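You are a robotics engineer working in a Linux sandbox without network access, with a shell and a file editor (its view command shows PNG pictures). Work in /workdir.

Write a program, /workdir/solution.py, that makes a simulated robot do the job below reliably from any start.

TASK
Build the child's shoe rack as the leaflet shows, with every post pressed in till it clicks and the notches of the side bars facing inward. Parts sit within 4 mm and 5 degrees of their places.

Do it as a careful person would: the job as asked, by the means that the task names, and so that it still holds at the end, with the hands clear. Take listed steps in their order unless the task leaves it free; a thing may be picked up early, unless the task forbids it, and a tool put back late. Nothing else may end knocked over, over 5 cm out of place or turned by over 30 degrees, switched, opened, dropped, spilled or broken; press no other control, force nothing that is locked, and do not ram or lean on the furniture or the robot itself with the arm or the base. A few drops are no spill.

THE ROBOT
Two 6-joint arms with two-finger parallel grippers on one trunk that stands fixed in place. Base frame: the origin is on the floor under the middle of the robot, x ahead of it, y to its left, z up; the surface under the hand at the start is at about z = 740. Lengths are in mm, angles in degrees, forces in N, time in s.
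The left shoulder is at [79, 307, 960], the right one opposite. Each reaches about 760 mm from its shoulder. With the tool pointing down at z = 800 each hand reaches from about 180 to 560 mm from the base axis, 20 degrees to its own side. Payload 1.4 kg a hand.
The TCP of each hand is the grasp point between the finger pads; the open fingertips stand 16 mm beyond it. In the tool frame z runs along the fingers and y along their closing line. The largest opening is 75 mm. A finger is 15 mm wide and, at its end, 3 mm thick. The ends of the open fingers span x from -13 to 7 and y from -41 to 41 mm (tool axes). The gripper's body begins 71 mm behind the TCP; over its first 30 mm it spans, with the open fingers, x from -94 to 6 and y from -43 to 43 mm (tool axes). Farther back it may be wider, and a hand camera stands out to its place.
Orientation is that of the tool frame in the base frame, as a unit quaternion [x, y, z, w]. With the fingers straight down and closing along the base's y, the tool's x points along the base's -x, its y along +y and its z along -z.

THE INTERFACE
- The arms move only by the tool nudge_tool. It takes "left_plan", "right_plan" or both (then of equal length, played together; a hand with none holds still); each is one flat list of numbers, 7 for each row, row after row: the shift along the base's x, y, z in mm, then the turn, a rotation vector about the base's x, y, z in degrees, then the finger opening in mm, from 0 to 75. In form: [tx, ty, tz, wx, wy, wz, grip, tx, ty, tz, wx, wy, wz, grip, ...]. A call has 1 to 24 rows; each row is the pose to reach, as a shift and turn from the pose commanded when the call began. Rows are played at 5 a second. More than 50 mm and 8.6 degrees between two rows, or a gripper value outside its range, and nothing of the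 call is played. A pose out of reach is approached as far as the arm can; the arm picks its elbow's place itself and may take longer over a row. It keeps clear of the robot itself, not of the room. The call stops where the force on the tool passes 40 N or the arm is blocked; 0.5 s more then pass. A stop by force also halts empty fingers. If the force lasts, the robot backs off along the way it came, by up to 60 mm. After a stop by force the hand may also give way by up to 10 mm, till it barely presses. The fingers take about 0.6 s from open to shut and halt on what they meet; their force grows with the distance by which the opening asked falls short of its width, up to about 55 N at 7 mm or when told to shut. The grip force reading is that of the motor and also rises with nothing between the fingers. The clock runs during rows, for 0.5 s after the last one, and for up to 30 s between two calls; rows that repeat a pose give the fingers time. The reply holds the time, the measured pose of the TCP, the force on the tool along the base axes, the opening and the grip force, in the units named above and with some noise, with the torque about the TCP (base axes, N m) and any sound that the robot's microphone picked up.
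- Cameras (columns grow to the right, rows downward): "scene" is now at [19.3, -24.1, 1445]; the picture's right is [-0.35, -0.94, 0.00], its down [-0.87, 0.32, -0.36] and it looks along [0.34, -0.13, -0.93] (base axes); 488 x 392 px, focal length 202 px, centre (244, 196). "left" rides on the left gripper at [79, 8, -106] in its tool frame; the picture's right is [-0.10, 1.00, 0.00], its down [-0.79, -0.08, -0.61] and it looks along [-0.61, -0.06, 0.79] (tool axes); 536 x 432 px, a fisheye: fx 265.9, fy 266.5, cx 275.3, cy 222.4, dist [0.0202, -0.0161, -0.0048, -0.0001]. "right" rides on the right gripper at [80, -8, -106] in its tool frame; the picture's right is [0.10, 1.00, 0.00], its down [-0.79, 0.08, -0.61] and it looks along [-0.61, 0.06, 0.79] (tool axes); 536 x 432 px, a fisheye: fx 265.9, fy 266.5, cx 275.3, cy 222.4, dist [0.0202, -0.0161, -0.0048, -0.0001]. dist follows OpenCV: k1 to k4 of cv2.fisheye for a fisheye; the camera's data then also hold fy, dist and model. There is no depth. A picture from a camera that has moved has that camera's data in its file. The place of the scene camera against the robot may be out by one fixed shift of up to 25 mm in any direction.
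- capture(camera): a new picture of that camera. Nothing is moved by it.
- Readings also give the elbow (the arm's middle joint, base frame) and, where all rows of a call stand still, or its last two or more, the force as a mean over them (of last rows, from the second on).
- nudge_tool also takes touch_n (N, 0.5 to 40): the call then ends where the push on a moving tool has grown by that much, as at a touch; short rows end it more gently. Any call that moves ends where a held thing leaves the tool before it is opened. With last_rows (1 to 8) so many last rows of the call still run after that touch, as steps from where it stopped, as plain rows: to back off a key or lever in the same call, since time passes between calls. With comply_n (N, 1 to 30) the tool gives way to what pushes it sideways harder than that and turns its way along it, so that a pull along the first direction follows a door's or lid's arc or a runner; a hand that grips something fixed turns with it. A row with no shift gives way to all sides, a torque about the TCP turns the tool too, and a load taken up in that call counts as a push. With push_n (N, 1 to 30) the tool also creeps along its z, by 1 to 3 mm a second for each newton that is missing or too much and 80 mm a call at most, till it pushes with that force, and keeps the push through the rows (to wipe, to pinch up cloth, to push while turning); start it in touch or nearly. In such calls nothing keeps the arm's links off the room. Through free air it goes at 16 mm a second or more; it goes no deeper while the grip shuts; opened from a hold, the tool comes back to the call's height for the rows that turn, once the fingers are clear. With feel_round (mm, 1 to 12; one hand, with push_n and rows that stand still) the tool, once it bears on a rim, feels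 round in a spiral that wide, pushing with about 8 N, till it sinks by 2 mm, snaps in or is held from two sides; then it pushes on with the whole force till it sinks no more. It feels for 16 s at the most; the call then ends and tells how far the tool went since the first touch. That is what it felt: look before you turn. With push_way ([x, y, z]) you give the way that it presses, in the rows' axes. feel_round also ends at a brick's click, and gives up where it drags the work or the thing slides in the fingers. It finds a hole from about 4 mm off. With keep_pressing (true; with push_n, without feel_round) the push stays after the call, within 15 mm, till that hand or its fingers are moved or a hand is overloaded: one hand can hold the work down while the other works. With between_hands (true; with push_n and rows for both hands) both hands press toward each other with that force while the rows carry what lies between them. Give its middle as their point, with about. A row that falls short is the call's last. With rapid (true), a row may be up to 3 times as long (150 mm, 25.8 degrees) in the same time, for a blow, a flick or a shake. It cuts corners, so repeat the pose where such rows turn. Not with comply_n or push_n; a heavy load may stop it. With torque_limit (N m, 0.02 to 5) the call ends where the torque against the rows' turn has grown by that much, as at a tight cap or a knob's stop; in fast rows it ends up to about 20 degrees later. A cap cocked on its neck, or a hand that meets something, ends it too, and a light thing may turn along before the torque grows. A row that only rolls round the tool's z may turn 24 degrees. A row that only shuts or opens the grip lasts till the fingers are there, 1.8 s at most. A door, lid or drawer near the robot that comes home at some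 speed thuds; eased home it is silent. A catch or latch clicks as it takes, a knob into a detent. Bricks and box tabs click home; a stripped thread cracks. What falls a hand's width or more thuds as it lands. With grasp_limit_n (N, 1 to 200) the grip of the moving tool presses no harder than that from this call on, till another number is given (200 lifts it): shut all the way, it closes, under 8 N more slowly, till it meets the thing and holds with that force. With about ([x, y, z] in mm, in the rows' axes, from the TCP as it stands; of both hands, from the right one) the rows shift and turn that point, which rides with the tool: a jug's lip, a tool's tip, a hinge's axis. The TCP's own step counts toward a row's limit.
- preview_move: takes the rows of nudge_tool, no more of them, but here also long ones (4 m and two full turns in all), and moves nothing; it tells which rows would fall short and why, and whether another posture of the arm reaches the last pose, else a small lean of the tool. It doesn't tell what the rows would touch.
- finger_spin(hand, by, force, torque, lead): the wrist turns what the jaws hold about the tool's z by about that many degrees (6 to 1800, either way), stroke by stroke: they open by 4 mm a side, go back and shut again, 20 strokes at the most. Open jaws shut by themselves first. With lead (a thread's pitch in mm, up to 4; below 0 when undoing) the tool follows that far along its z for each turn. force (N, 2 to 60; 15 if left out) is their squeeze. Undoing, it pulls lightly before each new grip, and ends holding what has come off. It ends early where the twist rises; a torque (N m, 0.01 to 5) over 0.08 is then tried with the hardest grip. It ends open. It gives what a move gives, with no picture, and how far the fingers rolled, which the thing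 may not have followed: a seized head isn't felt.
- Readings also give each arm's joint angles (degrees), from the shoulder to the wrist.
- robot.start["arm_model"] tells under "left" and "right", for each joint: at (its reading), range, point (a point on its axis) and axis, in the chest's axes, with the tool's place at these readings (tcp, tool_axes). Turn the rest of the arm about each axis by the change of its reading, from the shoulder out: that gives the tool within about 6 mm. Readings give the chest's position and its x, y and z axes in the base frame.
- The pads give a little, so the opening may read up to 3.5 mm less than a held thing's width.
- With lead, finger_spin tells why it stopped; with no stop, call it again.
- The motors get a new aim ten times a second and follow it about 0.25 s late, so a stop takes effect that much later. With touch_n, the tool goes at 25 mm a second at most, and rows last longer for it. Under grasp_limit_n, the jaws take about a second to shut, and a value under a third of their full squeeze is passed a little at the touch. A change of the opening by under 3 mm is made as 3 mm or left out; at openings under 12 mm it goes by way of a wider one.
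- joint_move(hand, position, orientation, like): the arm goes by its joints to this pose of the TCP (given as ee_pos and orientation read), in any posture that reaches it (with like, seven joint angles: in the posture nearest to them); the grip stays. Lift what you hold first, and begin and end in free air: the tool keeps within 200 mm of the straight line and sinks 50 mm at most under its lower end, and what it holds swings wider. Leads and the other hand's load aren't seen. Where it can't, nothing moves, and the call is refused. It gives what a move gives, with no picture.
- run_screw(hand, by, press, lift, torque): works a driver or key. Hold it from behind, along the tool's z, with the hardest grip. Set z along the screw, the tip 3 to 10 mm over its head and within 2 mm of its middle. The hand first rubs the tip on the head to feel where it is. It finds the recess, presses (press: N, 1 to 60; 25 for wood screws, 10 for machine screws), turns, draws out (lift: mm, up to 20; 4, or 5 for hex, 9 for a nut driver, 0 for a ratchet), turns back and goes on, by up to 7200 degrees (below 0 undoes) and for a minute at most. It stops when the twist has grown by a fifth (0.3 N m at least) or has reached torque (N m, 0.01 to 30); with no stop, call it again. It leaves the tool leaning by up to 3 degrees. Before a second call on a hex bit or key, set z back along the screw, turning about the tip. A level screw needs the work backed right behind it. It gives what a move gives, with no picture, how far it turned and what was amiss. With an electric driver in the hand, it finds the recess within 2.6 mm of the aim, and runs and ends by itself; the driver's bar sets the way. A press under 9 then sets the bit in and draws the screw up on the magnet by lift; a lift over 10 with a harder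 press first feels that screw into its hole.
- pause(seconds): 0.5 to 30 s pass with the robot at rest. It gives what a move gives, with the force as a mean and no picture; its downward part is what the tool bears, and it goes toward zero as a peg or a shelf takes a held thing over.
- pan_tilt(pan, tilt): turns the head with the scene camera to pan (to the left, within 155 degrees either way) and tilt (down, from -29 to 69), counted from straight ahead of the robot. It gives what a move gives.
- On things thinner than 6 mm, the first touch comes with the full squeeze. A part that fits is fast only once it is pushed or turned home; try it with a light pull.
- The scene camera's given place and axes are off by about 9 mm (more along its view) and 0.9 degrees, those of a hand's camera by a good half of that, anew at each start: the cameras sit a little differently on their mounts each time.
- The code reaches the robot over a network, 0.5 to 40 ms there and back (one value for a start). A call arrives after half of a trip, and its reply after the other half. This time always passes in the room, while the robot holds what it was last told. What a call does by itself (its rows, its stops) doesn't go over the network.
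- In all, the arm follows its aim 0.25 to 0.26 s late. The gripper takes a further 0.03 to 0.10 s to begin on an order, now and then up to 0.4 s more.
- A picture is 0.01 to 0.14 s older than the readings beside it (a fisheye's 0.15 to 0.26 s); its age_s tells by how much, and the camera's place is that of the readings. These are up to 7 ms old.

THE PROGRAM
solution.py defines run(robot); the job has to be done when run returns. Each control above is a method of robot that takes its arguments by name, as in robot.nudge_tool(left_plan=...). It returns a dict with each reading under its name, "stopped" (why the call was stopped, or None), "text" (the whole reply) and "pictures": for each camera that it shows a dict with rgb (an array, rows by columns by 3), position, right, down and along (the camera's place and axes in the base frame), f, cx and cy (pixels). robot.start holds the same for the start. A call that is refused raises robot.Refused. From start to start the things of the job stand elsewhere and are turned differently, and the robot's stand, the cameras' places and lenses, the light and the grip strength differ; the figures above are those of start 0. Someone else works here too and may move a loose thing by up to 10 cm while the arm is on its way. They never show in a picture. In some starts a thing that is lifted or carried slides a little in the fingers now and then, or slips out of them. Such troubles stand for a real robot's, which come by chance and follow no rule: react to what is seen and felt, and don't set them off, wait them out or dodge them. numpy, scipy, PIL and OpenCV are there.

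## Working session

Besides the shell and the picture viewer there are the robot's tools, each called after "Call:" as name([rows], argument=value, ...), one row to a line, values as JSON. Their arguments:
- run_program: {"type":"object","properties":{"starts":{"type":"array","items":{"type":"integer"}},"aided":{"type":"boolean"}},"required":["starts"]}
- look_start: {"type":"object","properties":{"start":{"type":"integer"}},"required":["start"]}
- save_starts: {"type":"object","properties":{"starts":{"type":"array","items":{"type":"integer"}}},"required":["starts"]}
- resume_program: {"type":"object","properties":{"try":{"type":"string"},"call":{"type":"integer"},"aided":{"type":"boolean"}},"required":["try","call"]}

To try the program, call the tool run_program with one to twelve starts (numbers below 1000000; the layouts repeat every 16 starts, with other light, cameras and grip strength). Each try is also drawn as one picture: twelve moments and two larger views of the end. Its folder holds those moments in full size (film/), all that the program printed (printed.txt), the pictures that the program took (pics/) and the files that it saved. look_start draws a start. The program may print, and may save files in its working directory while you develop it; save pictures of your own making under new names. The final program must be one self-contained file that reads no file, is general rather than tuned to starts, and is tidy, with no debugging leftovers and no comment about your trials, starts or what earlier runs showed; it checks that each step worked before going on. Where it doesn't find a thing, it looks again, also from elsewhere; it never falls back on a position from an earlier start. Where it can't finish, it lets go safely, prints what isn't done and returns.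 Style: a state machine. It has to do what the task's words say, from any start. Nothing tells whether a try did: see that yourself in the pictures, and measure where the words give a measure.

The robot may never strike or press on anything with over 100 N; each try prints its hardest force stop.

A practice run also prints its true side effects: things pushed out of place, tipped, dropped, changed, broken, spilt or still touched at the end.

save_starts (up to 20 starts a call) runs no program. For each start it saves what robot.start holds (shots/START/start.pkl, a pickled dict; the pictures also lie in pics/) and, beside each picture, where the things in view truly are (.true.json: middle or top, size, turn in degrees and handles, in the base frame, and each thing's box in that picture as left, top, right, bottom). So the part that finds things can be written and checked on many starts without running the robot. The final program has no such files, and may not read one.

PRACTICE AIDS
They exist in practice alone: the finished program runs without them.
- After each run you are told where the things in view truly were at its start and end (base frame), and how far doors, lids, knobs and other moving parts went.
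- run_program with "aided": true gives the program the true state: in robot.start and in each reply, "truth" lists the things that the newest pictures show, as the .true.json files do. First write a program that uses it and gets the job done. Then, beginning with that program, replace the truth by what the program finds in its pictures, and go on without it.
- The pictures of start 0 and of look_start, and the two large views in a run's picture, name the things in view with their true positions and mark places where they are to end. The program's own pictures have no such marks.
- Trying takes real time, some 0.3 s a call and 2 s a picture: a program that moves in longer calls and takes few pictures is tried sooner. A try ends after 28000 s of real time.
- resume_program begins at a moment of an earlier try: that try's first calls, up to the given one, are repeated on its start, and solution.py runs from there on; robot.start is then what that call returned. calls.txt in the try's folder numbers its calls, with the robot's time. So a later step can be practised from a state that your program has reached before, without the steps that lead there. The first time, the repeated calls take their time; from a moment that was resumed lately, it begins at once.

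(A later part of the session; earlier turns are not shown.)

Call:
run_program(starts=[4])

```text
start 4: the program ran to its end; ended at 99 s after 86 calls; force stops 0; side effects: none; picture: runs/004_start4/film.png
truly, at the start (base frame, mm): bottom shelf middle [447.0, -34.0, 753.0], turned -98.0 degrees; middle side bar middle [379.0, 434.0, 760.0], turned 153.0 degrees; middle side bar middle [388.0, 208.0, 760.0], turned 83.0 degrees; rack rail middle [475.0, -259.0, 758.0], turned 0.0 degrees; rack rail middle [475.0, -299.0, 758.0], turned 0.0 degrees; rack rail middle [475.0, -339.0, 758.0], turned 0.0 degrees; top side bar middle [421.0, 300.0, 759.0], turned -93.0 degrees; top side bar middle [590.0, 407.0, 759.0], turned -93.0 degrees; rack rail middle [475.0, -379.0, 758.0], turned 0.0 degrees; rack rail middle [475.0, -419.0, 758.0], turned 0.0 degrees; rack rail middle [475.0, -459.0, 758.0], turned 0.0 degrees; rack post middle [566.0, 336.0, 807.0], turned -90.0 degrees; rack post middle [566.0, 286.0, 807.0], turned -90.0 degrees; rack post middle [566.0, 236.0, 807.0], turned -90.0 degrees; rack post middle [566.0, 186.0, 807.0], turned -90.0 degrees; rack post middle [616.0, 336.0, 807.0], turned -90.0 degrees
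truly, at the end (base frame, mm): bottom shelf middle [447.0, -34.0, 753.0], turned -98.0 degrees; middle side bar middle [379.0, 434.0, 760.0], turned 153.0 degrees; middle side bar middle [388.0, 208.0, 760.0], turned 83.0 degrees; rack rail middle [475.0, -259.0, 758.0], turned 0.0 degrees; rack rail middle [475.0, -299.0, 758.0], turned 0.0 degrees; rack rail middle [475.0, -339.0, 758.0], turned 0.0 degrees; top side bar middle [421.0, 300.0, 759.0], turned -93.0 degrees; top side bar middle [590.0, 407.0, 759.0], turned -93.0 degrees; rack rail middle [475.0, -379.0, 758.0], turned 0.0 degrees; rack rail middle [475.0, -419.0, 758.0], turned 0.0 degrees; rack rail middle [475.0, -459.0, 758.0], turned 0.0 degrees; rack post middle [566.0, 336.0, 807.0], turned -90.0 degrees; rack post middle [566.0, 286.0, 807.0], turned -90.0 degrees; rack post middle [566.0, 236.0, 807.0], turned -90.0 degrees; rack post middle [566.0, 186.0, 807.0], turned -90.0 degrees; rack post middle [616.0, 336.0, 807.0], turned -90.0 degrees
9  49.6 759.7] dp [ 7.9 -0.4 29.7] dq [-0.23 -2.57 -1.44  2.62  0.29  0.74] F [-0.1, 0.7, 10.8] g 0.0  
z750 left p [607.8  49.8 761.3] dp [ 7.8 -0.2 11.3] dq [-0.33 -0.57 -0.78 -0.24  0.19  0.64] F [6.0, -1.9, 4.5] g 0.0  
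z780 left p [602.   52.5 762.9] dp [  2.    2.5 -17.1] dq [-0.33  1.97  0.29 -2.25  0.19  0.64] F [6.1, -2.4, -2.2] g 0.0  
 left p [603.5  52.3 928.4] dp [ 3.5  2.3 -1.6] dq [-0.33 -1.07  2.81 -2.53  0.19  0.54] F [-4.6, 3.2, -2.3] g 0.0  
 left p [330.2  61.9 890.6] dp [ 5.2  1.9 -9.4] dq [-0.05  1.47 -0.1  -1.06  1.2  -0.95] F [5.3, -3.2, -0.1] g 0.0  
 left p [327.6  62.2 808.2] dp [2.6 2.2 8.2] dq [ 0.05 -1.13 -0.43  1.18  1.2  -0.55] F [-0.7, 0.4, 0.9] g 0.0  
z780 left p [330.8  59.4 790.1] dp [ 5.8 -0.6 10.1] dq [ 0.05 -1.33 -0.65  0.79  1.2  -0.55] F [-0.1, 0.6, 2.9] g 0.0  
z765 left p [331.4  59.7 775. ] dp [ 6.4 -0.3 10. ] dq [-0.05 -1.37 -0.63  0.71  1.2  -0.45] F [0.6, -0.3, 2.3] g 0.0  
z760 left p [331.5  59.6 770.6] dp [ 6.5 -0.4 10.6] dq [-0.05 -1.54 -0.52  0.77  1.2  -0.45] F [0.7, -0.8, 1.7] g 0.0  
z755 left p [331.3  59.3 764.4] dp [ 6.3 -0.7  9.4] dq [ 0.05 -1.33 -0.58  0.72  1.2  -0.45] F [1.3, -0.2, 1.5] g 0.0  
z750 left p [331.8  59.3 760.6] dp [ 6.8 -0.7 10.6] dq [ 0.05 -1.52 -0.53  0.76  1.2  -0.45] F [0.9, 0.1, 2.1] g 0.0  
z745 left p [331.   59.5 756.3] dp [ 6.  -0.5 11.3] dq [ 0.05 -1.63 -0.45  0.89  1.2  -0.45] F [0.5, 0.5, 6.1] g 0.0  
z740 left p [331.2  59.8 756. ] dp [ 6.2 -0.2 16. ] dq [-0.05 -2.36 -0.54  1.71  1.1  -0.45] F [-0.7, 1.3, 8.5] g 0.0  
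z735 left p [331.3  60.  755.7] dp [ 6.3  0.  20.7] dq [-0.05 -2.99 -0.62  2.52  1.1  -0.45] F [-1.2, 1.9, 9.7] g 0.0  
z730 left p [331.1  59.9 755.4] dp [ 6.1 -0.1 25.4] dq [-0.15 -3.73 -0.68  3.22  1.   -0.45] F [-1.6, 2.9, 12.8] g 0.0  
z725 left p [330.7  59.5 755.1] dp [ 5.7 -0.5 30.1] dq [-0.15 -4.39 -0.71  4.01  0.7  -0.45] F [-1.9, 3.3, 15.3] g 0.0  
z720 left p [330.4  59.3 754.8] dp [ 5.4 -0.7 34.8] dq [-0.15 -5.05 -0.73  4.79  0.6  -0.45] F [-3.1, 4.8, 19.7] g 0.0  
z730 left p [330.7  59.4 755.4] dp [ 5.7 -0.6 25.4] dq [-0.15 -3.63 -0.68  3.32  0.6  -0.45] F [-2.7, 3.6, 14.0] g 0.0  
z750 left p [330.9  59.6 756.3] dp [ 5.9 -0.4  6.3] dq [-0.25 -0.92 -0.42  0.26  0.5  -0.45] F [0.6, 0.5, 4.7] g 0.0  
z780 left p [322.5  65.8 766.7] dp [ -2.5   5.8 -13.3] dq [-0.25  1.87  0.65 -1.11  0.5  -0.55] F [1.1, -0.3, -2.8] g 0.0  
 left p [323.8  65.6 888.2] dp [ -1.2   5.6 -11.8] dq [-0.25  0.87  1.7  -1.36  0.5  -0.65] F [0.6, 0.7, -2.5] g 74.9
```

```bash
cd /workdir; cat $(ls -d runs/* | tail -1)/printed.txt | cut -c1-260
```

```text
 right p [ 298.7 -450.1 1001.7] dp [-1.3 -0.1  1.7] dq [ 0.25 -1.38  1.26 -1.18  0.9   1.06] F [-3.6, 2.4, -2.7] g 74.9  
 left p [409.1 151.7 931.3] dp [-10.9   1.7   1.3] dq [-0.04 -1.28  1.29  1.19 -1.24 -1.07] F [-2.7, 2.3, -0.8] g 74.9  
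ax0 1 left p [410.4 151.4 931.5] dp [-10.6   1.4   1.5] dq [ 0.02 -1.38  1.45  1.02 -1.12 -0.92] F [-4.4, 1.9, -1.4] g 74.9  
ax0 2 left p [412.  151.5 931. ] dp [-10.    1.5   1. ] dq [-0.02 -1.28  1.32  0.96 -1.1  -0.86] F [-4.9, 1.9, -0.4] g 74.9  
ax0 3 left p [413.7 151.4 931.1] dp [-9.3  1.4  1.1] dq [-0.06 -1.18  1.19  0.89 -1.08 -0.81] F [-5.2, 2.2, -0.4] g 74.9  
ax0 4 left p [413.9 151.4 931.2] dp [-10.1   1.4   1.2] dq [-0.01 -1.38  1.45  0.83 -1.06 -0.75] F [-4.4, 2.2, -0.9] g 74.9  
ax0 6 left p [415.7 151.4 931.5] dp [-10.3   1.4   1.5] dq [ 0.01 -1.49  1.69  0.59 -1.02 -0.64] F [-4.6, 2.4, -1.2] g 74.9  
ax0 8 left p [418.8 150.4 931.7] dp [-9.2  0.4  1.7] dq [ 0.12 -1.39  1.53  0.45 -0.98 -0.54] F [-4.3, 1.1, -0.8] g 74.9  
ax0 6 left p [418.9 150.2 931.8] dp [-7.1  0.2  1.8] dq [ 0.01 -1.09  0.89  0.59 -1.02 -0.64] F [-3.0, 0.9, 0.2] g 74.9  
ax0 4 left p [418.6 149.7 931.9] dp [-5.4 -0.3  1.9] dq [-0.01 -0.68  0.35  0.73 -1.06 -0.75] F [-0.3, 0.1, 1.3] g 74.9  
ax0 2 left p [418.7 149.2 932.1] dp [-3.3 -0.8  2.1] dq [-0.12 -0.28 -0.08  0.76 -1.   -0.86] F [1.3, 0.9, 1.5] g 74.9  
ax0 0 left p [418.7 148.5 932.1] dp [-1.3 -1.5  2.1] dq [-0.04  0.12 -0.61  0.89 -1.04 -0.97] F [2.4, -0.8, 1.9] g 74.9  
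ax0 -2 left p [416.5 149.2 929.3] dp [-1.5 -0.8 -0.7] dq [-0.16  0.51 -0.54  0.81 -1.08 -1.08] F [3.2, -0.6, 1.6] g 74.9  
ax0 -4 left p [415.2 149.4 927.9] dp [-0.8 -0.6 -2.1] dq [-0.28  0.81 -0.76  0.93 -1.12 -1.1 ] F [4.1, -1.1, 1.3] g 74.9  
ax0 -6 left p [413.1 150.2 924.8] dp [-0.9  0.2 -5.2] dq [-0.3   1.21 -0.57  0.75 -1.16 -1.11] F [4.2, -1.6, 1.2] g 74.9  
ax0 -8 left p [411.3 150.9 922.8] dp [-0.7  0.9 -7.2] dq [-0.42  1.6  -0.69  0.77 -1.1  -1.12] F [5.1, -1.5, 0.9] g 74.9  
ax0 0 left p [411.6 151.5 922.6] dp [-8.4  1.5 -7.4] dq [-0.04  0.12  1.39  0.29 -1.04 -0.77] F [-0.7, 1.5, -1.5] g 74.9  
ax1 1 left p [411.8 151.9 922.7] dp [-8.2  0.9 -7.3] dq [ 0.    0.2   1.28  0.31 -0.99 -0.64] F [-1.8, 1.8, -2.2] g 74.9  
ax1 2 left p [412.1 152.4 922.7] dp [-7.9  0.4 -7.3] dq [ 0.04  0.18  1.17  0.34 -0.94 -0.51] F [-0.9, 0.1, -0.3] g 74.9  
ax1 3 left p [412.3 152.7 922.8] dp [-7.7 -0.3 -7.2] dq [ 0.08  0.27  1.06  0.37 -0.89 -0.37] F [-0.1, -0.8, -0.1] g 74.9  
ax1 4 left p [412.6 153.2 922.8] dp [-7.4 -0.8 -7.2] dq [ 0.23  0.35  0.95  0.4  -0.84 -0.24] F [-1.3, 0.0, -1.0] g 74.9  
ax1 6 left p [413.1 154.4 923. ] dp [-6.9 -1.6 -7. ] dq [ 0.31  0.51  0.74  0.45 -0.75 -0.07] F [-0.5, -0.1, -0.7] g 74.9  
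ax1 8 left p [414.  156.5 923.1] dp [-6.  -1.5 -6.9] dq [ 0.2   0.67  0.52  0.51 -0.65  0.2 ] F [-0.2, -0.1, -0.7] g 74.9  
ax1 6 left p [414.  156.3 923.2] dp [-6.   0.3 -6.8] dq [ 0.01  0.51  0.74  0.45 -0.75 -0.07] F [0.6, -0.3, -0.9] g 74.9  
ax1 4 left p [413.8 155.2 923.3] dp [-6.2  1.2 -6.7] dq [-0.07  0.35  0.85  0.4  -0.84 -0.24] F [-0.3, -0.1, -0.1] g 74.9  
ax1 2 left p [413.4 154.3 923.2] dp [-6.6  2.3 -6.8] dq [-0.26  0.18  1.07  0.34 -0.84 -0.51] F [-0.4, 1.2, -1.3] g 74.9  
ax1 0 left p [413.4 154.1 923.3] dp [-6.6  4.1 -6.7] dq [-0.54  0.02  1.29  0.29 -0.94 -0.77] F [-1.9, 2.2, -1.3] g 74.9  
ax1 -2 left p [413.1 152.4 923.6] dp [-6.9  4.4 -6.4] dq [-0.52 -0.15  1.51  0.23 -1.03 -1.04] F [-3.0, 2.7, -2.2] g 74.9  
ax1 -4 left p [412.3 150.2 923.7] dp [-7.7  4.2 -6.3] dq [-0.5  -0.33  1.64  0.16 -1.13 -1.2 ] F [-2.0, 1.6, -2.1] g 74.9  
ax1 -6 left p [411.7 148.6 923.6] dp [-8.3  4.6 -6.4] dq [-0.48 -0.4   1.87  0.1  -1.13 -1.26] F [-1.3, 2.0, -0.3] g 74.9  
ax1 -8 left p [414.2 146.  926.6] dp [-5.8  4.  -3.4] dq [-0.56 -0.58  1.41  0.04 -1.22 -1.22] F [-3.5, 1.2, -1.0] g 74.9  
ax1 0 left p [415.2 148.1 927. ] dp [-4.8 -1.9 -3. ] dq [ 0.16  0.02  0.49  0.29 -0.84 -0.17] F [-0.3, 0.3, -0.7] g 74.9  
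ax2 1 left p [415.3 148.1 927.1] dp [-4.7 -1.9 -3.9] dq [ 0.16  0.05  0.67  0.07 -0.84 -0.17] F [-1.3, 1.0, -0.9] g 74.9  
ax2 2 left p [415.4 148.1 927.2] dp [-4.6 -1.9 -4.8] dq [ 0.16  0.08  0.86 -0.15 -0.84 -0.17] F [-1.5, 0.0, -1.6] g 74.9  
ax2 3 left p [415.5 148.1 927.3] dp [-4.5 -1.9 -5.7] dq [ 0.16  0.12  1.04 -0.37 -0.84 -0.17] F [-2.8, 1.2, -1.9] g 74.9  
ax2 4 left p [415.6 148.1 927.4] dp [-4.4 -1.9 -6.6] dq [ 0.16  0.15  1.13 -0.59 -0.84 -0.17] F [-2.2, 0.1, -1.4] g 74.9  
ax2 6 left p [415.7 148.  927.8] dp [-4.3 -2.  -8.2] dq [ 0.16  0.21  1.51 -1.03 -0.84 -0.17] F [-2.3, -0.1, -2.7] g 74.9  
ax2 8 left p [416.  147.7 929.7] dp [-4.  -2.3 -8.3] dq [ 0.16  0.27  1.49 -1.07 -0.84 -0.17] F [-2.2, 0.7, -3.3] g 74.9  
ax2 6 left p [416.  147.8 929.7] dp [-4.  -2.2 -6.3] dq [ 0.16  0.21  1.11 -0.63 -0.84 -0.17] F [-2.4, 0.7, -1.7] g 74.9  
ax2 4 left p [416.2 148.  929.7] dp [-3.8 -2.  -4.3] dq [ 0.16  0.15  0.63 -0.19 -0.84 -0.17] F [-2.7, 0.8, -1.3] g 74.9  
ax2 2 left p [416.2 147.9 929.7] dp [-3.8 -2.1 -2.3] dq [ 0.16  0.08  0.26  0.25 -0.84 -0.17] F [-1.0, -0.3, 0.1] g 74.9  
ax2 0 left p [416.2 147.9 929.7] dp [-3.8 -2.1 -0.3] dq [ 0.16  0.02 -0.01  0.69 -0.84 -0.17] F [-0.4, -0.4, 0.3] g 74.9  
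ax2 -2 left p [416.2 147.9 929.6] dp [-3.8 -2.1  1.6] dq [ 0.16 -0.06 -0.38  1.12 -0.74 -0.17] F [1.0, -0.6, -0.1] g 74.9  
ax2 -4 left p [417.6 147.5 929.4] dp [-2.4 -2.5  3.4] dq [ 0.16 -0.13 -0.74  1.16 -0.74 -0.17] F [1.3, -1.0, 1.3] g 74.9  
ax2 -6 left p [418.7 146.6 929.8] dp [-1.3 -3.4  5.8] dq [ 0.16 -0.21 -1.09  1.2  -0.74 -0.17] F [0.6, -0.2, 1.7] g 74.9  
ax2 -8 left p [419.7 146.6 929.1] dp [-0.3 -3.4  7.1] dq [ 0.16 -0.19 -1.25  1.23 -0.74 -0.17] F [0.3, -0.4, 1.4] g 74.9  
ax2 0 left p [419.7 146.6 929.4] dp [-0.3 -3.4 -0.6] dq [ 0.16  0.02  0.19 -0.41 -0.74 -0.17] F [-1.1, 0.0, -0.5] g 74.9  
 left p [605.7  53.4 942.3] dp [ 5.7  3.4 12.3] dq [-0.53 -1.97  1.91 -2.13  0.19  0.84] F [-5.4, 2.8, -1.6] g 0.0  
 left p [599.1  55.  832.5] dp [-0.9  5.   2.5] dq [-0.43 -0.23 -0.34  1.28  0.19  0.84] F [3.4, -1.2, 0.7] g 0.0  
z780 left p [605.4  51.7 799.1] dp [ 5.4  1.7 19.1] dq [-0.33 -1.83 -0.31  0.75  0.19  0.84] F [-0.4, 1.3, 1.9] g 0.0  
z765 left p [606.3  51.1 785.3] dp [ 6.3  1.1 20.3] dq [-0.33 -2.03 -0.13  0.57  0.19  0.84] F [0.3, -0.6, 1.0] g 0.0  
z760 left p [606.2  50.9 779.9] dp [ 6.2  0.9 19.9] dq [-0.33 -1.86 -0.28  0.65  0.19  0.84] F [0.3, 0.9, 2.1] g 0.0  
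z755 left p [606.2  50.7 775. ] dp [ 6.2  0.7 20. ] dq [-0.33 -1.91 -0.39  0.82  0.19  0.84] F [-0.5, -0.2, 1.8] g 0.0  
z750 left p [606.4  50.7 769.7] dp [ 6.4  0.7 19.7] dq [-0.33 -1.87 -0.38  0.87  0.19  0.84] F [-0.6, -0.9, 1.8] g 0.0  
z745 left p [604.7  51.3 760.6] dp [ 4.7  1.3 15.6] dq [-0.33 -1.45 -0.44  1.1   0.29  0.84] F [-2.4, 1.4, 2.0] g 0.0  
z740 left p [607.2  50.  760.6] dp [ 7.2  0.  20.6] dq [-0.33 -1.84 -0.47  0.82  0.29  0.84] F [-1.3, 0.5, 3.3] g 0.0  
z735 left p [607.2  49.9 760.2] dp [ 7.2 -0.1 25.2] dq [-0.23 -2.45 -0.47  1.33  0.29  0.74] F [-2.0, 1.6, 6.8] g 0.0  
z730 left p [607.2  50.1 759.7] dp [ 7.2  0.1 29.7] dq [-0.33 -3.07 -0.34  1.82  0.29  0.74] F [-4.3, 1.9, 8.3] g 0.0  
z725 left p [607.2  50.1 759.4] dp [ 7.2  0.1 34.4] dq [-0.33 -3.6  -0.27  2.39  0.29  0.74] F [-5.7, 3.1, 9.6] g 0.0  
z720 left p [607.   50.1 758.9] dp [ 7.   0.1 38.9] dq [-0.23 -4.25 -0.18  2.94  0.29  0.74] F [-6.9, 4.0, 10.5] g 0.0  
z715 left p [607.   50.1 758.6] dp [ 7.   0.1 43.6] dq [-0.23 -4.91 -0.06  3.39  0.29  0.74] F [-9.4, 5.7, 11.6] g 0.0  
z710 left p [606.9  50.  758.3] dp [ 6.9  0.  48.3] dq [-0.23 -5.49  0.09  3.91  0.29  0.74] F [-9.8, 5.5, 13.2] g 0.0  
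z700 left p [606.8  50.1 757.6] dp [ 6.8  0.1 57.6] dq [-0.23 -6.78  0.48  4.82  0.29  0.74] F [-15.5, 7.4, 18.5] g 0.0  
z690 left p [607.7  49.7 756.7] dp [ 7.7 -0.3 66.7] dq [-0.23 -7.63 -0.31  6.86  0.29  0.74] F [-18.0, 10.0, 22.6] g 0.0  
z710 left p [607.7  49.6 758.5] dp [ 7.7 -0.4 48.5] dq [-0.23 -4.89 -1.31  5.11  0.29  0.74] F [-5.8, 3.8, 16.9] g 0.0  
z730 left p [607.9  49.6 759.7] dp [ 7.9 -0.4 29.7] dq [-0.23 -2.57 -1.44  2.62  0.29  0.74] F [-0.1, 0.7, 10.8] g 0.0  
z750 left p [607.8  49.8 761.3] dp [ 7.8 -0.2 11.3] dq [-0.33 -0.57 -0.78 -0.24  0.19  0.64] F [6.0, -1.9, 4.5] g 0.0  
z780 left p [602.   52.5 762.9] dp [  2.    2.5 -17.1] dq [-0.33  1.97  0.29 -2.25  0.19  0.64] F [6.1, -2.4, -2.2] g 0.0  
 left p [603.5  52.3 928.4] dp [ 3.5  2.3 -1.6] dq [-0.33 -1.07  2.81 -2.53  0.19  0.54] F [-4.6, 3.2, -2.3] g 0.0  
 left p [330.2  61.9 890.6] dp [ 5.2  1.9 -9.4] dq [-0.05  1.47 -0.1  -1.06  1.2  -0.95] F [5.3, -3.2, -0.1] g 0.0  
 left p [327.6  62.2 808.2] dp [2.6 2.2 8.2] dq [ 0.05 -1.13 -0.43  1.18  1.2  -0.55] F [-0.7, 0.4, 0.9] g 0.0  
z780 left p [330.8  59.4 790.1] dp [ 5.8 -0.6 10.1] dq [ 0.05 -1.33 -0.65  0.79  1.2  -0.55] F [-0.1, 0.6, 2.9] g 0.0  
z765 left p [331.4  59.7 775. ] dp [ 6.4 -0.3 10. ] dq [-0.05 -1.37 -0.63  0.71  1.2  -0.45] F [0.6, -0.3, 2.3] g 0.0  
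z760 left p [331.5  59.6 770.6] dp [ 6.5 -0.4 10.6] dq [-0.05 -1.54 -0.52  0.77  1.2  -0.45] F [0.7, -0.8, 1.7] g 0.0  
z755 left p [331.3  59.3 764.4] dp [ 6.3 -0.7  9.4] dq [ 0.05 -1.33 -0.58  0.72  1.2  -0.45] F [1.3, -0.2, 1.5] g 0.0  
z750 left p [331.8  59.3 760.6] dp [ 6.8 -0.7 10.6] dq [ 0.05 -1.52 -0.53  0.76  1.2  -0.45] F [0.9, 0.1, 2.1] g 0.0  
z745 left p [331.   59.5 756.3] dp [ 6.  -0.5 11.3] dq [ 0.05 -1.63 -0.45  0.89  1.2  -0.45] F [0.5, 0.5, 6.1] g 0.0  
z740 left p [331.2  59.8 756. ] dp [ 6.2 -0.2 16. ] dq [-0.05 -2.36 -0.54  1.71  1.1  -0.45] F [-0.7, 1.3, 8.5] g 0.0  
z735 left p [331.3  60.  755.7] dp [ 6.3  0.  20.7] dq [-0.05 -2.99 -0.62  2.52  1.1  -0.45] F [-1.2, 1.9, 9.7] g 0.0  
z730 left p [331.1  59.9 755.4] dp [ 6.1 -0.1 25.4] dq [-0.15 -3.73 -0.68  3.22  1.   -0.45] F [-1.6, 2.9, 12.8] g 0.0  
z725 left p [330.7  59.5 755.1] dp [ 5.7 -0.5 30.1] dq [-0.15 -4.39 -0.71  4.01  0.7  -0.45] F [-1.9, 3.3, 15.3] g 0.0  
z720 left p [330.4  59.3 754.8] dp [ 5.4 -0.7 34.8] dq [-0.15 -5.05 -0.73  4.79  0.6  -0.45] F [-3.1, 4.8, 19.7] g 0.0  
z730 left p [330.7  59.4 755.4] dp [ 5.7 -0.6 25.4] dq [-0.15 -3.63 -0.68  3.32  0.6  -0.45] F [-2.7, 3.6, 14.0] g 0.0  
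z750 left p [330.9  59.6 756.3] dp [ 5.9 -0.4  6.3] dq [-0.25 -0.92 -0.42  0.26  0.5  -0.45] F [0.6, 0.5, 4.7] g 0.0  
z780 left p [322.5  65.8 766.7] dp [ -2.5   5.8 -13.3] dq [-0.25  1.87  0.65 -1.11  0.5  -0.55] F [1.1, -0.3, -2.8] g 0.0  
 left p [323.8  65.6 888.2] dp [ -1.2   5.6 -11.8] dq [-0.25  0.87  1.7  -1.36  0.5  -0.65] F [0.6, 0.7, -2.5] g 74.9  
```

```bash
cd /workdir/dev; python3 - <<'E'
import pickle
from base0 import *
L=pickle.load(open('../runs/004_start4/log.pkl','rb'))
k=Kin(pickle.load(open('../shots/0/start.pkl','rb')),'left')
X=[];Y=[]
for e in L:
    if e['h']!='left':continue
    r=e['r']; q=np.radians(np.array(r['left_joint angles'])[J]); T,Jc,_=k.fk(q,True)
    Jc[:3]/=1000; tau=Jc.T@np.r_[r['left_contact_force'],r['left_ft_torque']]
    X.append(q-e['qc']);Y.append(tau)
X=np.array(X);Y=np.array(Y)
for j in range(6):
    p=np.polyfit(X[:,j],Y[:,j],1); print(j,p,np.std(Y[:,j]-np.polyval(p,X[:,j])),np.std(Y[:,j]))
print(np.c_[np.degrees(X),Y][-36:-18])
print(L[-8]['r']['text'])
E
cd ..; cat > solution.py <<'E'
import sys; sys.path.insert(0,'/workdir/dev')
from base0 import *
def run(robot):
    b=B(robot); rng=np.random.default_rng(1)
    b.go('right',tool([300,-450,1000]))
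    robot.capture(camera='scene')
    C=np.array([447,-34,760.])
    def tour(h,n):
        sy=300 if h=='left' else -300
        k=0
        while k<n:
            tilt=rng.uniform(0,55); az0=np.degrees(np.arctan2(C[1]-sy,C[0]-60)); az=az0+rng.uniform(-30,30); roll=rng.uniform(-40,40)
            T=tool([0,0,0],az,tilt,roll); d=rng.uniform(110,240)
            T[:3,3]=C-T[:3,2]*d-T[:3,0]*rng.uniform(10,50)+np.r_[rng.uniform(-40,40,2),0]
            if T[2,3]<860 or (h=='left' and T[1,3]>110 and T[2,3]<930): continue
            q,e=b.k[h].ik(T,b.q(h),0.15)
            if e>0.5: continue
            b.go(h,T,tag='cal'); b.cap(h,'cal'); k+=1
    h='left'
    b.go(h,tool([400,100,960],-30,20))
    tour(h,12)
    b.go(h,tool([400,100,960],-30,20))
    for T in [tool([440,300,830],0,-10),tool([430,210,830],0,-20),tool([420,230,840],0,-10,80),tool([430,280,840],0,-10,-80),tool([400,430,830],0,-10,60),tool([400,430,830],0,-10,-30),
        tool([570,260,930],0,20),tool([540,260,920],0,45),tool([560,400,900],0,10)]:
        b.go(h,shift(T,[0,0,0]),tag='near'); b.cap(h,'near')
    b.go(h,tool([300,450,980]))
    h='right'
    b.go(h,tool([400,-150,960],30,20))
    tour(h,12)
    b.go(h,tool([400,-150,960],30,20))
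    for T in [tool([480,-360,920],0,0),tool([420,-300,820],0,0),tool([450,-360,830],0,0,80),tool([490,-200,800],0,0)]:
        b.go(h,T,tag='near'); b.cap(h,'near')
    b.save()
E
```

```text
0 [41.12 -0.05] 0.25833860868813757 0.3018340825903851
1 [56.83  0.12] 1.1732800166811908 2.1886009035436995
2 [62.45 -0.39] 0.6252443775106074 1.1870630954484758
3 [10.54  0.16] 0.7193602275691744 0.774164401802798
4 [2.63 0.02] 0.11413596090000273 0.11987832861058499
5 [ 3.96 -0.01] 0.05170379226964325 0.06815753689226305
[[-0.33 -2.03 -0.13  0.57  0.19  0.84  0.2  -0.59 -0.42 -0.14 -0.06  0.08]
 [-0.33 -1.86 -0.28  0.65  0.19  0.84 -0.66 -1.12 -0.61 -0.12  0.21  0.03]
 [-0.33 -1.91 -0.39  0.82  0.19  0.84  0.17 -0.89 -0.42 -0.03 -0.05  0.08]
 [-0.33 -1.87 -0.38  0.87  0.19  0.84  0.56 -0.9  -0.46 -0.05 -0.13  0.11]
 [-0.33 -1.45 -0.44  1.1   0.29  0.84 -0.25 -0.54  0.25  0.47  0.08  0.06]
 [-0.33 -1.84 -0.47  0.82  0.29  0.84  0.01 -1.57 -0.63  0.02 -0.02  0.06]
 [-0.23 -2.45 -0.47  1.33  0.29  0.74 -0.41 -3.34 -1.44 -0.07  0.1   0.02]
 [-0.33 -3.07 -0.34  1.82  0.29  0.74 -0.02 -3.72 -1.21  0.3  -0.02  0.07]
 [-0.33 -3.6  -0.27  2.39  0.29  0.74 -0.32 -4.18 -1.16  0.49  0.08  0.02]
 [-0.23 -4.25 -0.18  2.94  0.29  0.74 -0.53 -4.34 -0.94  0.78  0.15  0.03]
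 [-0.23 -4.91 -0.06  3.39  0.29  0.74 -0.87 -4.41 -0.42  1.28  0.25  0.04]
 [-0.23 -5.49  0.09  3.91  0.29  0.74 -0.59 -5.2  -0.8   1.25  0.13  0.01]
 [-0.23 -6.78  0.48  4.82  0.29  0.74 -0.22 -7.14 -0.8   1.91  0.04  0.05]
 [-0.23 -7.63 -0.31  6.86  0.29  0.74 -1.06 -8.86 -1.19  2.25  0.33 -0.01]
 [-0.23 -4.89 -1.31  5.11  0.29  0.74 -0.68 -8.27 -3.46 -0.1   0.18  0.01]
 [-0.23 -2.57 -1.44  2.62  0.29  0.74 -0.41 -6.02 -3.38 -0.88  0.09  0.04]
 [-0.33 -0.57 -0.78 -0.24  0.19  0.64 -0.48 -3.78 -3.4  -1.77  0.12  0.  ]
 [-0.33  1.97  0.29 -2.25  0.19  0.64 -0.27 -0.1  -1.37 -1.31  0.09  0.04]]
t: 89.2
left_ee_pos: [331.3, 60.0, 755.7]
left_orientation: [0.004, 1.0, 0.002, 0.014]
left_contact_force: [-1.2, 1.9, 9.7]
left_mean force: [-1.03, 2.0, 10.68]
left_ft_torque: [0.06, -0.01, -0.04]
left_grip_width: 0.0
left_grasp_force: 28.0
left_joint angles: [37.8, 41.9, 0.0, 101.1, 35.9, 91.1, 37.4]
left_elbow: [215.1, 179.9, 1157.1]
right_ee_pos: [300.7, -450.7, 1002.8]
right_orientation: [0.003, 1.0, -0.01, 0.008]
right_contact_force: [-0.8, 0.0, -0.7]
right_mean force: [-1.41, 0.55, -0.34]
right_ft_torque: [-0.07, -0.07, -0.06]
right_grip_width: 74.9
right_grasp_force: 0.1
right_joint angles: [-27.7, 10.0, 0.0, 88.4, 80.4, 90.6, -27.4]
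right_elbow: [118.0, -330.1, 1220.0]
left joints allow a turn about the tool's z of: [160.0, -80.0]
chest position: [-0.0, 0.0, 960.0]
chest axes: [[1.0, 0.0, 0.0001], [0.0, 1.0, 0.0], [-0.0001, 0.0, 1.0]]
head pan, tilt: [2.6, 58.2]
```

Call:
run_program(starts=[4])

```text
start 4: the program ran to its end; ended at 138 s after 118 calls; force stops 0; side effects: none; picture: runs/005_start4/film.png
truly, at the start (base frame, mm): bottom shelf middle [447.0, -34.0, 753.0], turned -98.0 degrees; middle side bar middle [379.0, 434.0, 760.0], turned 153.0 degrees; middle side bar middle [388.0, 208.0, 760.0], turned 83.0 degrees; rack rail middle [475.0, -259.0, 758.0], turned 0.0 degrees; rack rail middle [475.0, -299.0, 758.0], turned 0.0 degrees; rack rail middle [475.0, -339.0, 758.0], turned 0.0 degrees; top side bar middle [421.0, 300.0, 759.0], turned -93.0 degrees; top side bar middle [590.0, 407.0, 759.0], turned -93.0 degrees; rack rail middle [475.0, -379.0, 758.0], turned 0.0 degrees; rack rail middle [475.0, -419.0, 758.0], turned 0.0 degrees; rack rail middle [475.0, -459.0, 758.0], turned 0.0 degrees; rack post middle [566.0, 336.0, 807.0], turned -90.0 degrees; rack post middle [566.0, 286.0, 807.0], turned -90.0 degrees; rack post middle [566.0, 236.0, 807.0], turned -90.0 degrees; rack post middle [566.0, 186.0, 807.0], turned -90.0 degrees; rack post middle [616.0, 336.0, 807.0], turned -90.0 degrees
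truly, at the end (base frame, mm): bottom shelf middle [447.0, -34.0, 753.0], turned -98.0 degrees; middle side bar middle [379.0, 434.0, 760.0], turned 153.0 degrees; middle side bar middle [388.0, 208.0, 760.0], turned 83.0 degrees; rack rail middle [475.0, -259.0, 758.0], turned 0.0 degrees; rack rail middle [475.0, -299.0, 758.0], turned 0.0 degrees; rack rail middle [475.0, -339.0, 758.0], turned 0.0 degrees; top side bar middle [421.0, 300.0, 759.0], turned -93.0 degrees; top side bar middle [590.0, 407.0, 759.0], turned -93.0 degrees; rack rail middle [475.0, -379.0, 758.0], turned 0.0 degrees; rack rail middle [475.0, -419.0, 758.0], turned 0.0 degrees; rack rail middle [475.0, -459.0, 758.0], turned 0.0 degrees; rack post middle [566.0, 336.0, 807.0], turned -90.0 degrees; rack post middle [566.0, 286.0, 807.0], turned -90.0 degrees; rack post middle [566.0, 236.0, 807.0], turned -90.0 degrees; rack post middle [566.0, 186.0, 807.0], turned -90.0 degrees; rack post middle [616.0, 336.0, 807.0], turned -90.0 degrees
of reach, approached as far as the arm can: row 6 (row 6: the arm can't take that pose from this posture; short by 6.0 mm and 1.0 degrees)"]
 left p [304.7 446.  978. ] dp [ 4.7 -4.  -2. ] dq [ 0.53 -1.06  1.44 -2.17 -0.7   1.44] F [4.3, 1.8, 1.3] g 74.9  
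 right p [ 386.9 -154.6  959.6] dp [-13.1  -4.6  -0.4] dq [-0.03 -1.46  1.73  1.51 -0.79 -0.81] F [-4.4, -2.2, -1.7] g 74.9  
cal right p [ 387.  -115.7  994.7] dp [ 2.52 -4.78  2.18] dq [-0.59 -1.42  1.57 -1.72  0.12 -1.48] F [-3.6, -2.5, -2.1] g 74.9  
cal right p [425.4 -29.2 892.7] dp [-5.11 -6.86  3.93] dq [-0.4  -1.47  1.59  0.56 -0.28  0.87] F [-2.7, -1.8, 0.1] g 74.9  
cal right p [379.  -74.4 953.2] dp [-5.28  4.22 -1.25] dq [ 0.4   1.03 -1.4   1.91 -1.16  0.82] F [3.1, 2.9, 0.4] g 74.9  
cal right p [385.9 -99.6 919.9] dp [-4.8  -1.1  -7.75] dq [ 0.76  1.21 -0.82  2.08  1.56  1.26] F [3.6, 2.6, 1.1] g 74.9  
cal right p [331.1 -95.7 952.1] dp [7.59 3.65 2.44] dq [-0.52  1.09 -0.83 -1.53 -1.   -1.36] F [4.4, 0.8, 0.3] g 74.9  
cal right p [341.5 -85.  888.2] dp [ 3.69 -3.47  5.37] dq [-0.61 -0.77 -0.97  1.81  0.86  1.36] F [0.9, -1.2, 2.8] g 74.9  
cal right p [428.3 -33.4 925.1] dp [0.94 2.14 4.84] dq [-0.18 -2.01  2.34 -2.65 -0.8   1.17] F [-5.8, -4.3, -2.1] g 74.9  
cal right p [379.1 -46.4 972.5] dp [ 2.72  1.09 -6.67] dq [-0.46  1.82 -1.22  0.45 -1.06 -1.2 ] F [4.0, 3.2, 1.5] g 74.9  
cal right p [458.9 -14.9 919. ] dp [-0.12  0.15  4.76] dq [ 0.23 -1.53  1.85 -1.26  0.95  0.93] F [-7.0, -3.8, -2.9] g 74.9  
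cal right p [369.4 -81.6 907.5] dp [-1.84 -5.45 -5.67] dq [-0.1   1.04 -0.47  1.43  1.13  1.39] F [3.3, 1.6, 0.7] g 74.9  
cal right p [425.  -31.6 904.8] dp [-3.31  4.68  4.78] dq [ 0.48 -1.43  1.48 -1.6  -0.79 -1.  ] F [-4.6, -2.9, -1.6] g 74.9  
cal right p [ 412.7 -122.8  920.9] dp [-3.21 -1.06 -7.65] dq [ 0.43  1.19 -0.32  0.88  1.01  1.26] F [3.8, 2.6, 0.5] g 74.9  
 right p [ 398.  -146.7  962.4] dp [-2.   3.3  2.4] dq [ 0.37 -1.56  1.63 -1.69 -0.89 -1.11] F [-5.2, -2.2, -2.2] g 74.9  
near right p [ 484.3 -358.8  922.3] dp [4.3 1.2 2.3] dq [-0.02 -0.79  0.81 -1.53 -0.79 -0.32] F [-7.5, 1.0, -2.7] g 74.9  
near right p [ 414.9 -299.6  810.4] dp [-5.1  0.4 -9.6] dq [-0.29  2.75 -1.49  1.73 -0.89 -0.99] F [5.5, -1.8, -1.0] g 74.9  
near right p [ 444.8 -355.   818.8] dp [ -5.2   5.  -11.2] dq [ 0.42  1.8  -0.27  0.36 -0.7   1.52] F [5.0, 0.7, -2.1] g 74.9  
near right p [ 494.4 -200.5  807.3] dp [ 4.4 -0.5  7.3] dq [-0.31 -1.45  0.86 -1.21 -0.69 -1.1 ] F [-8.6, -2.4, 0.3] g 74.9
```

```bash
cd /workdir; python3 - <<'E'
import pickle,cv2
from mont import mont
L=[e for e in pickle.load(open('runs/005_start4/log.pkl','rb')) if e['kind']=='pic']
print(len(L))
im=[e['pic']['rgb'][:,:,::-1] for e in L]
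mont([im[i][:300,90:490] for i in range(12,18)],'v/a.png',3,1.65)
mont([im[i] for i in [18,19,20,33,34,35,36,0,5]],'v/b.png',3,1.2)
E
```

```text
37
```

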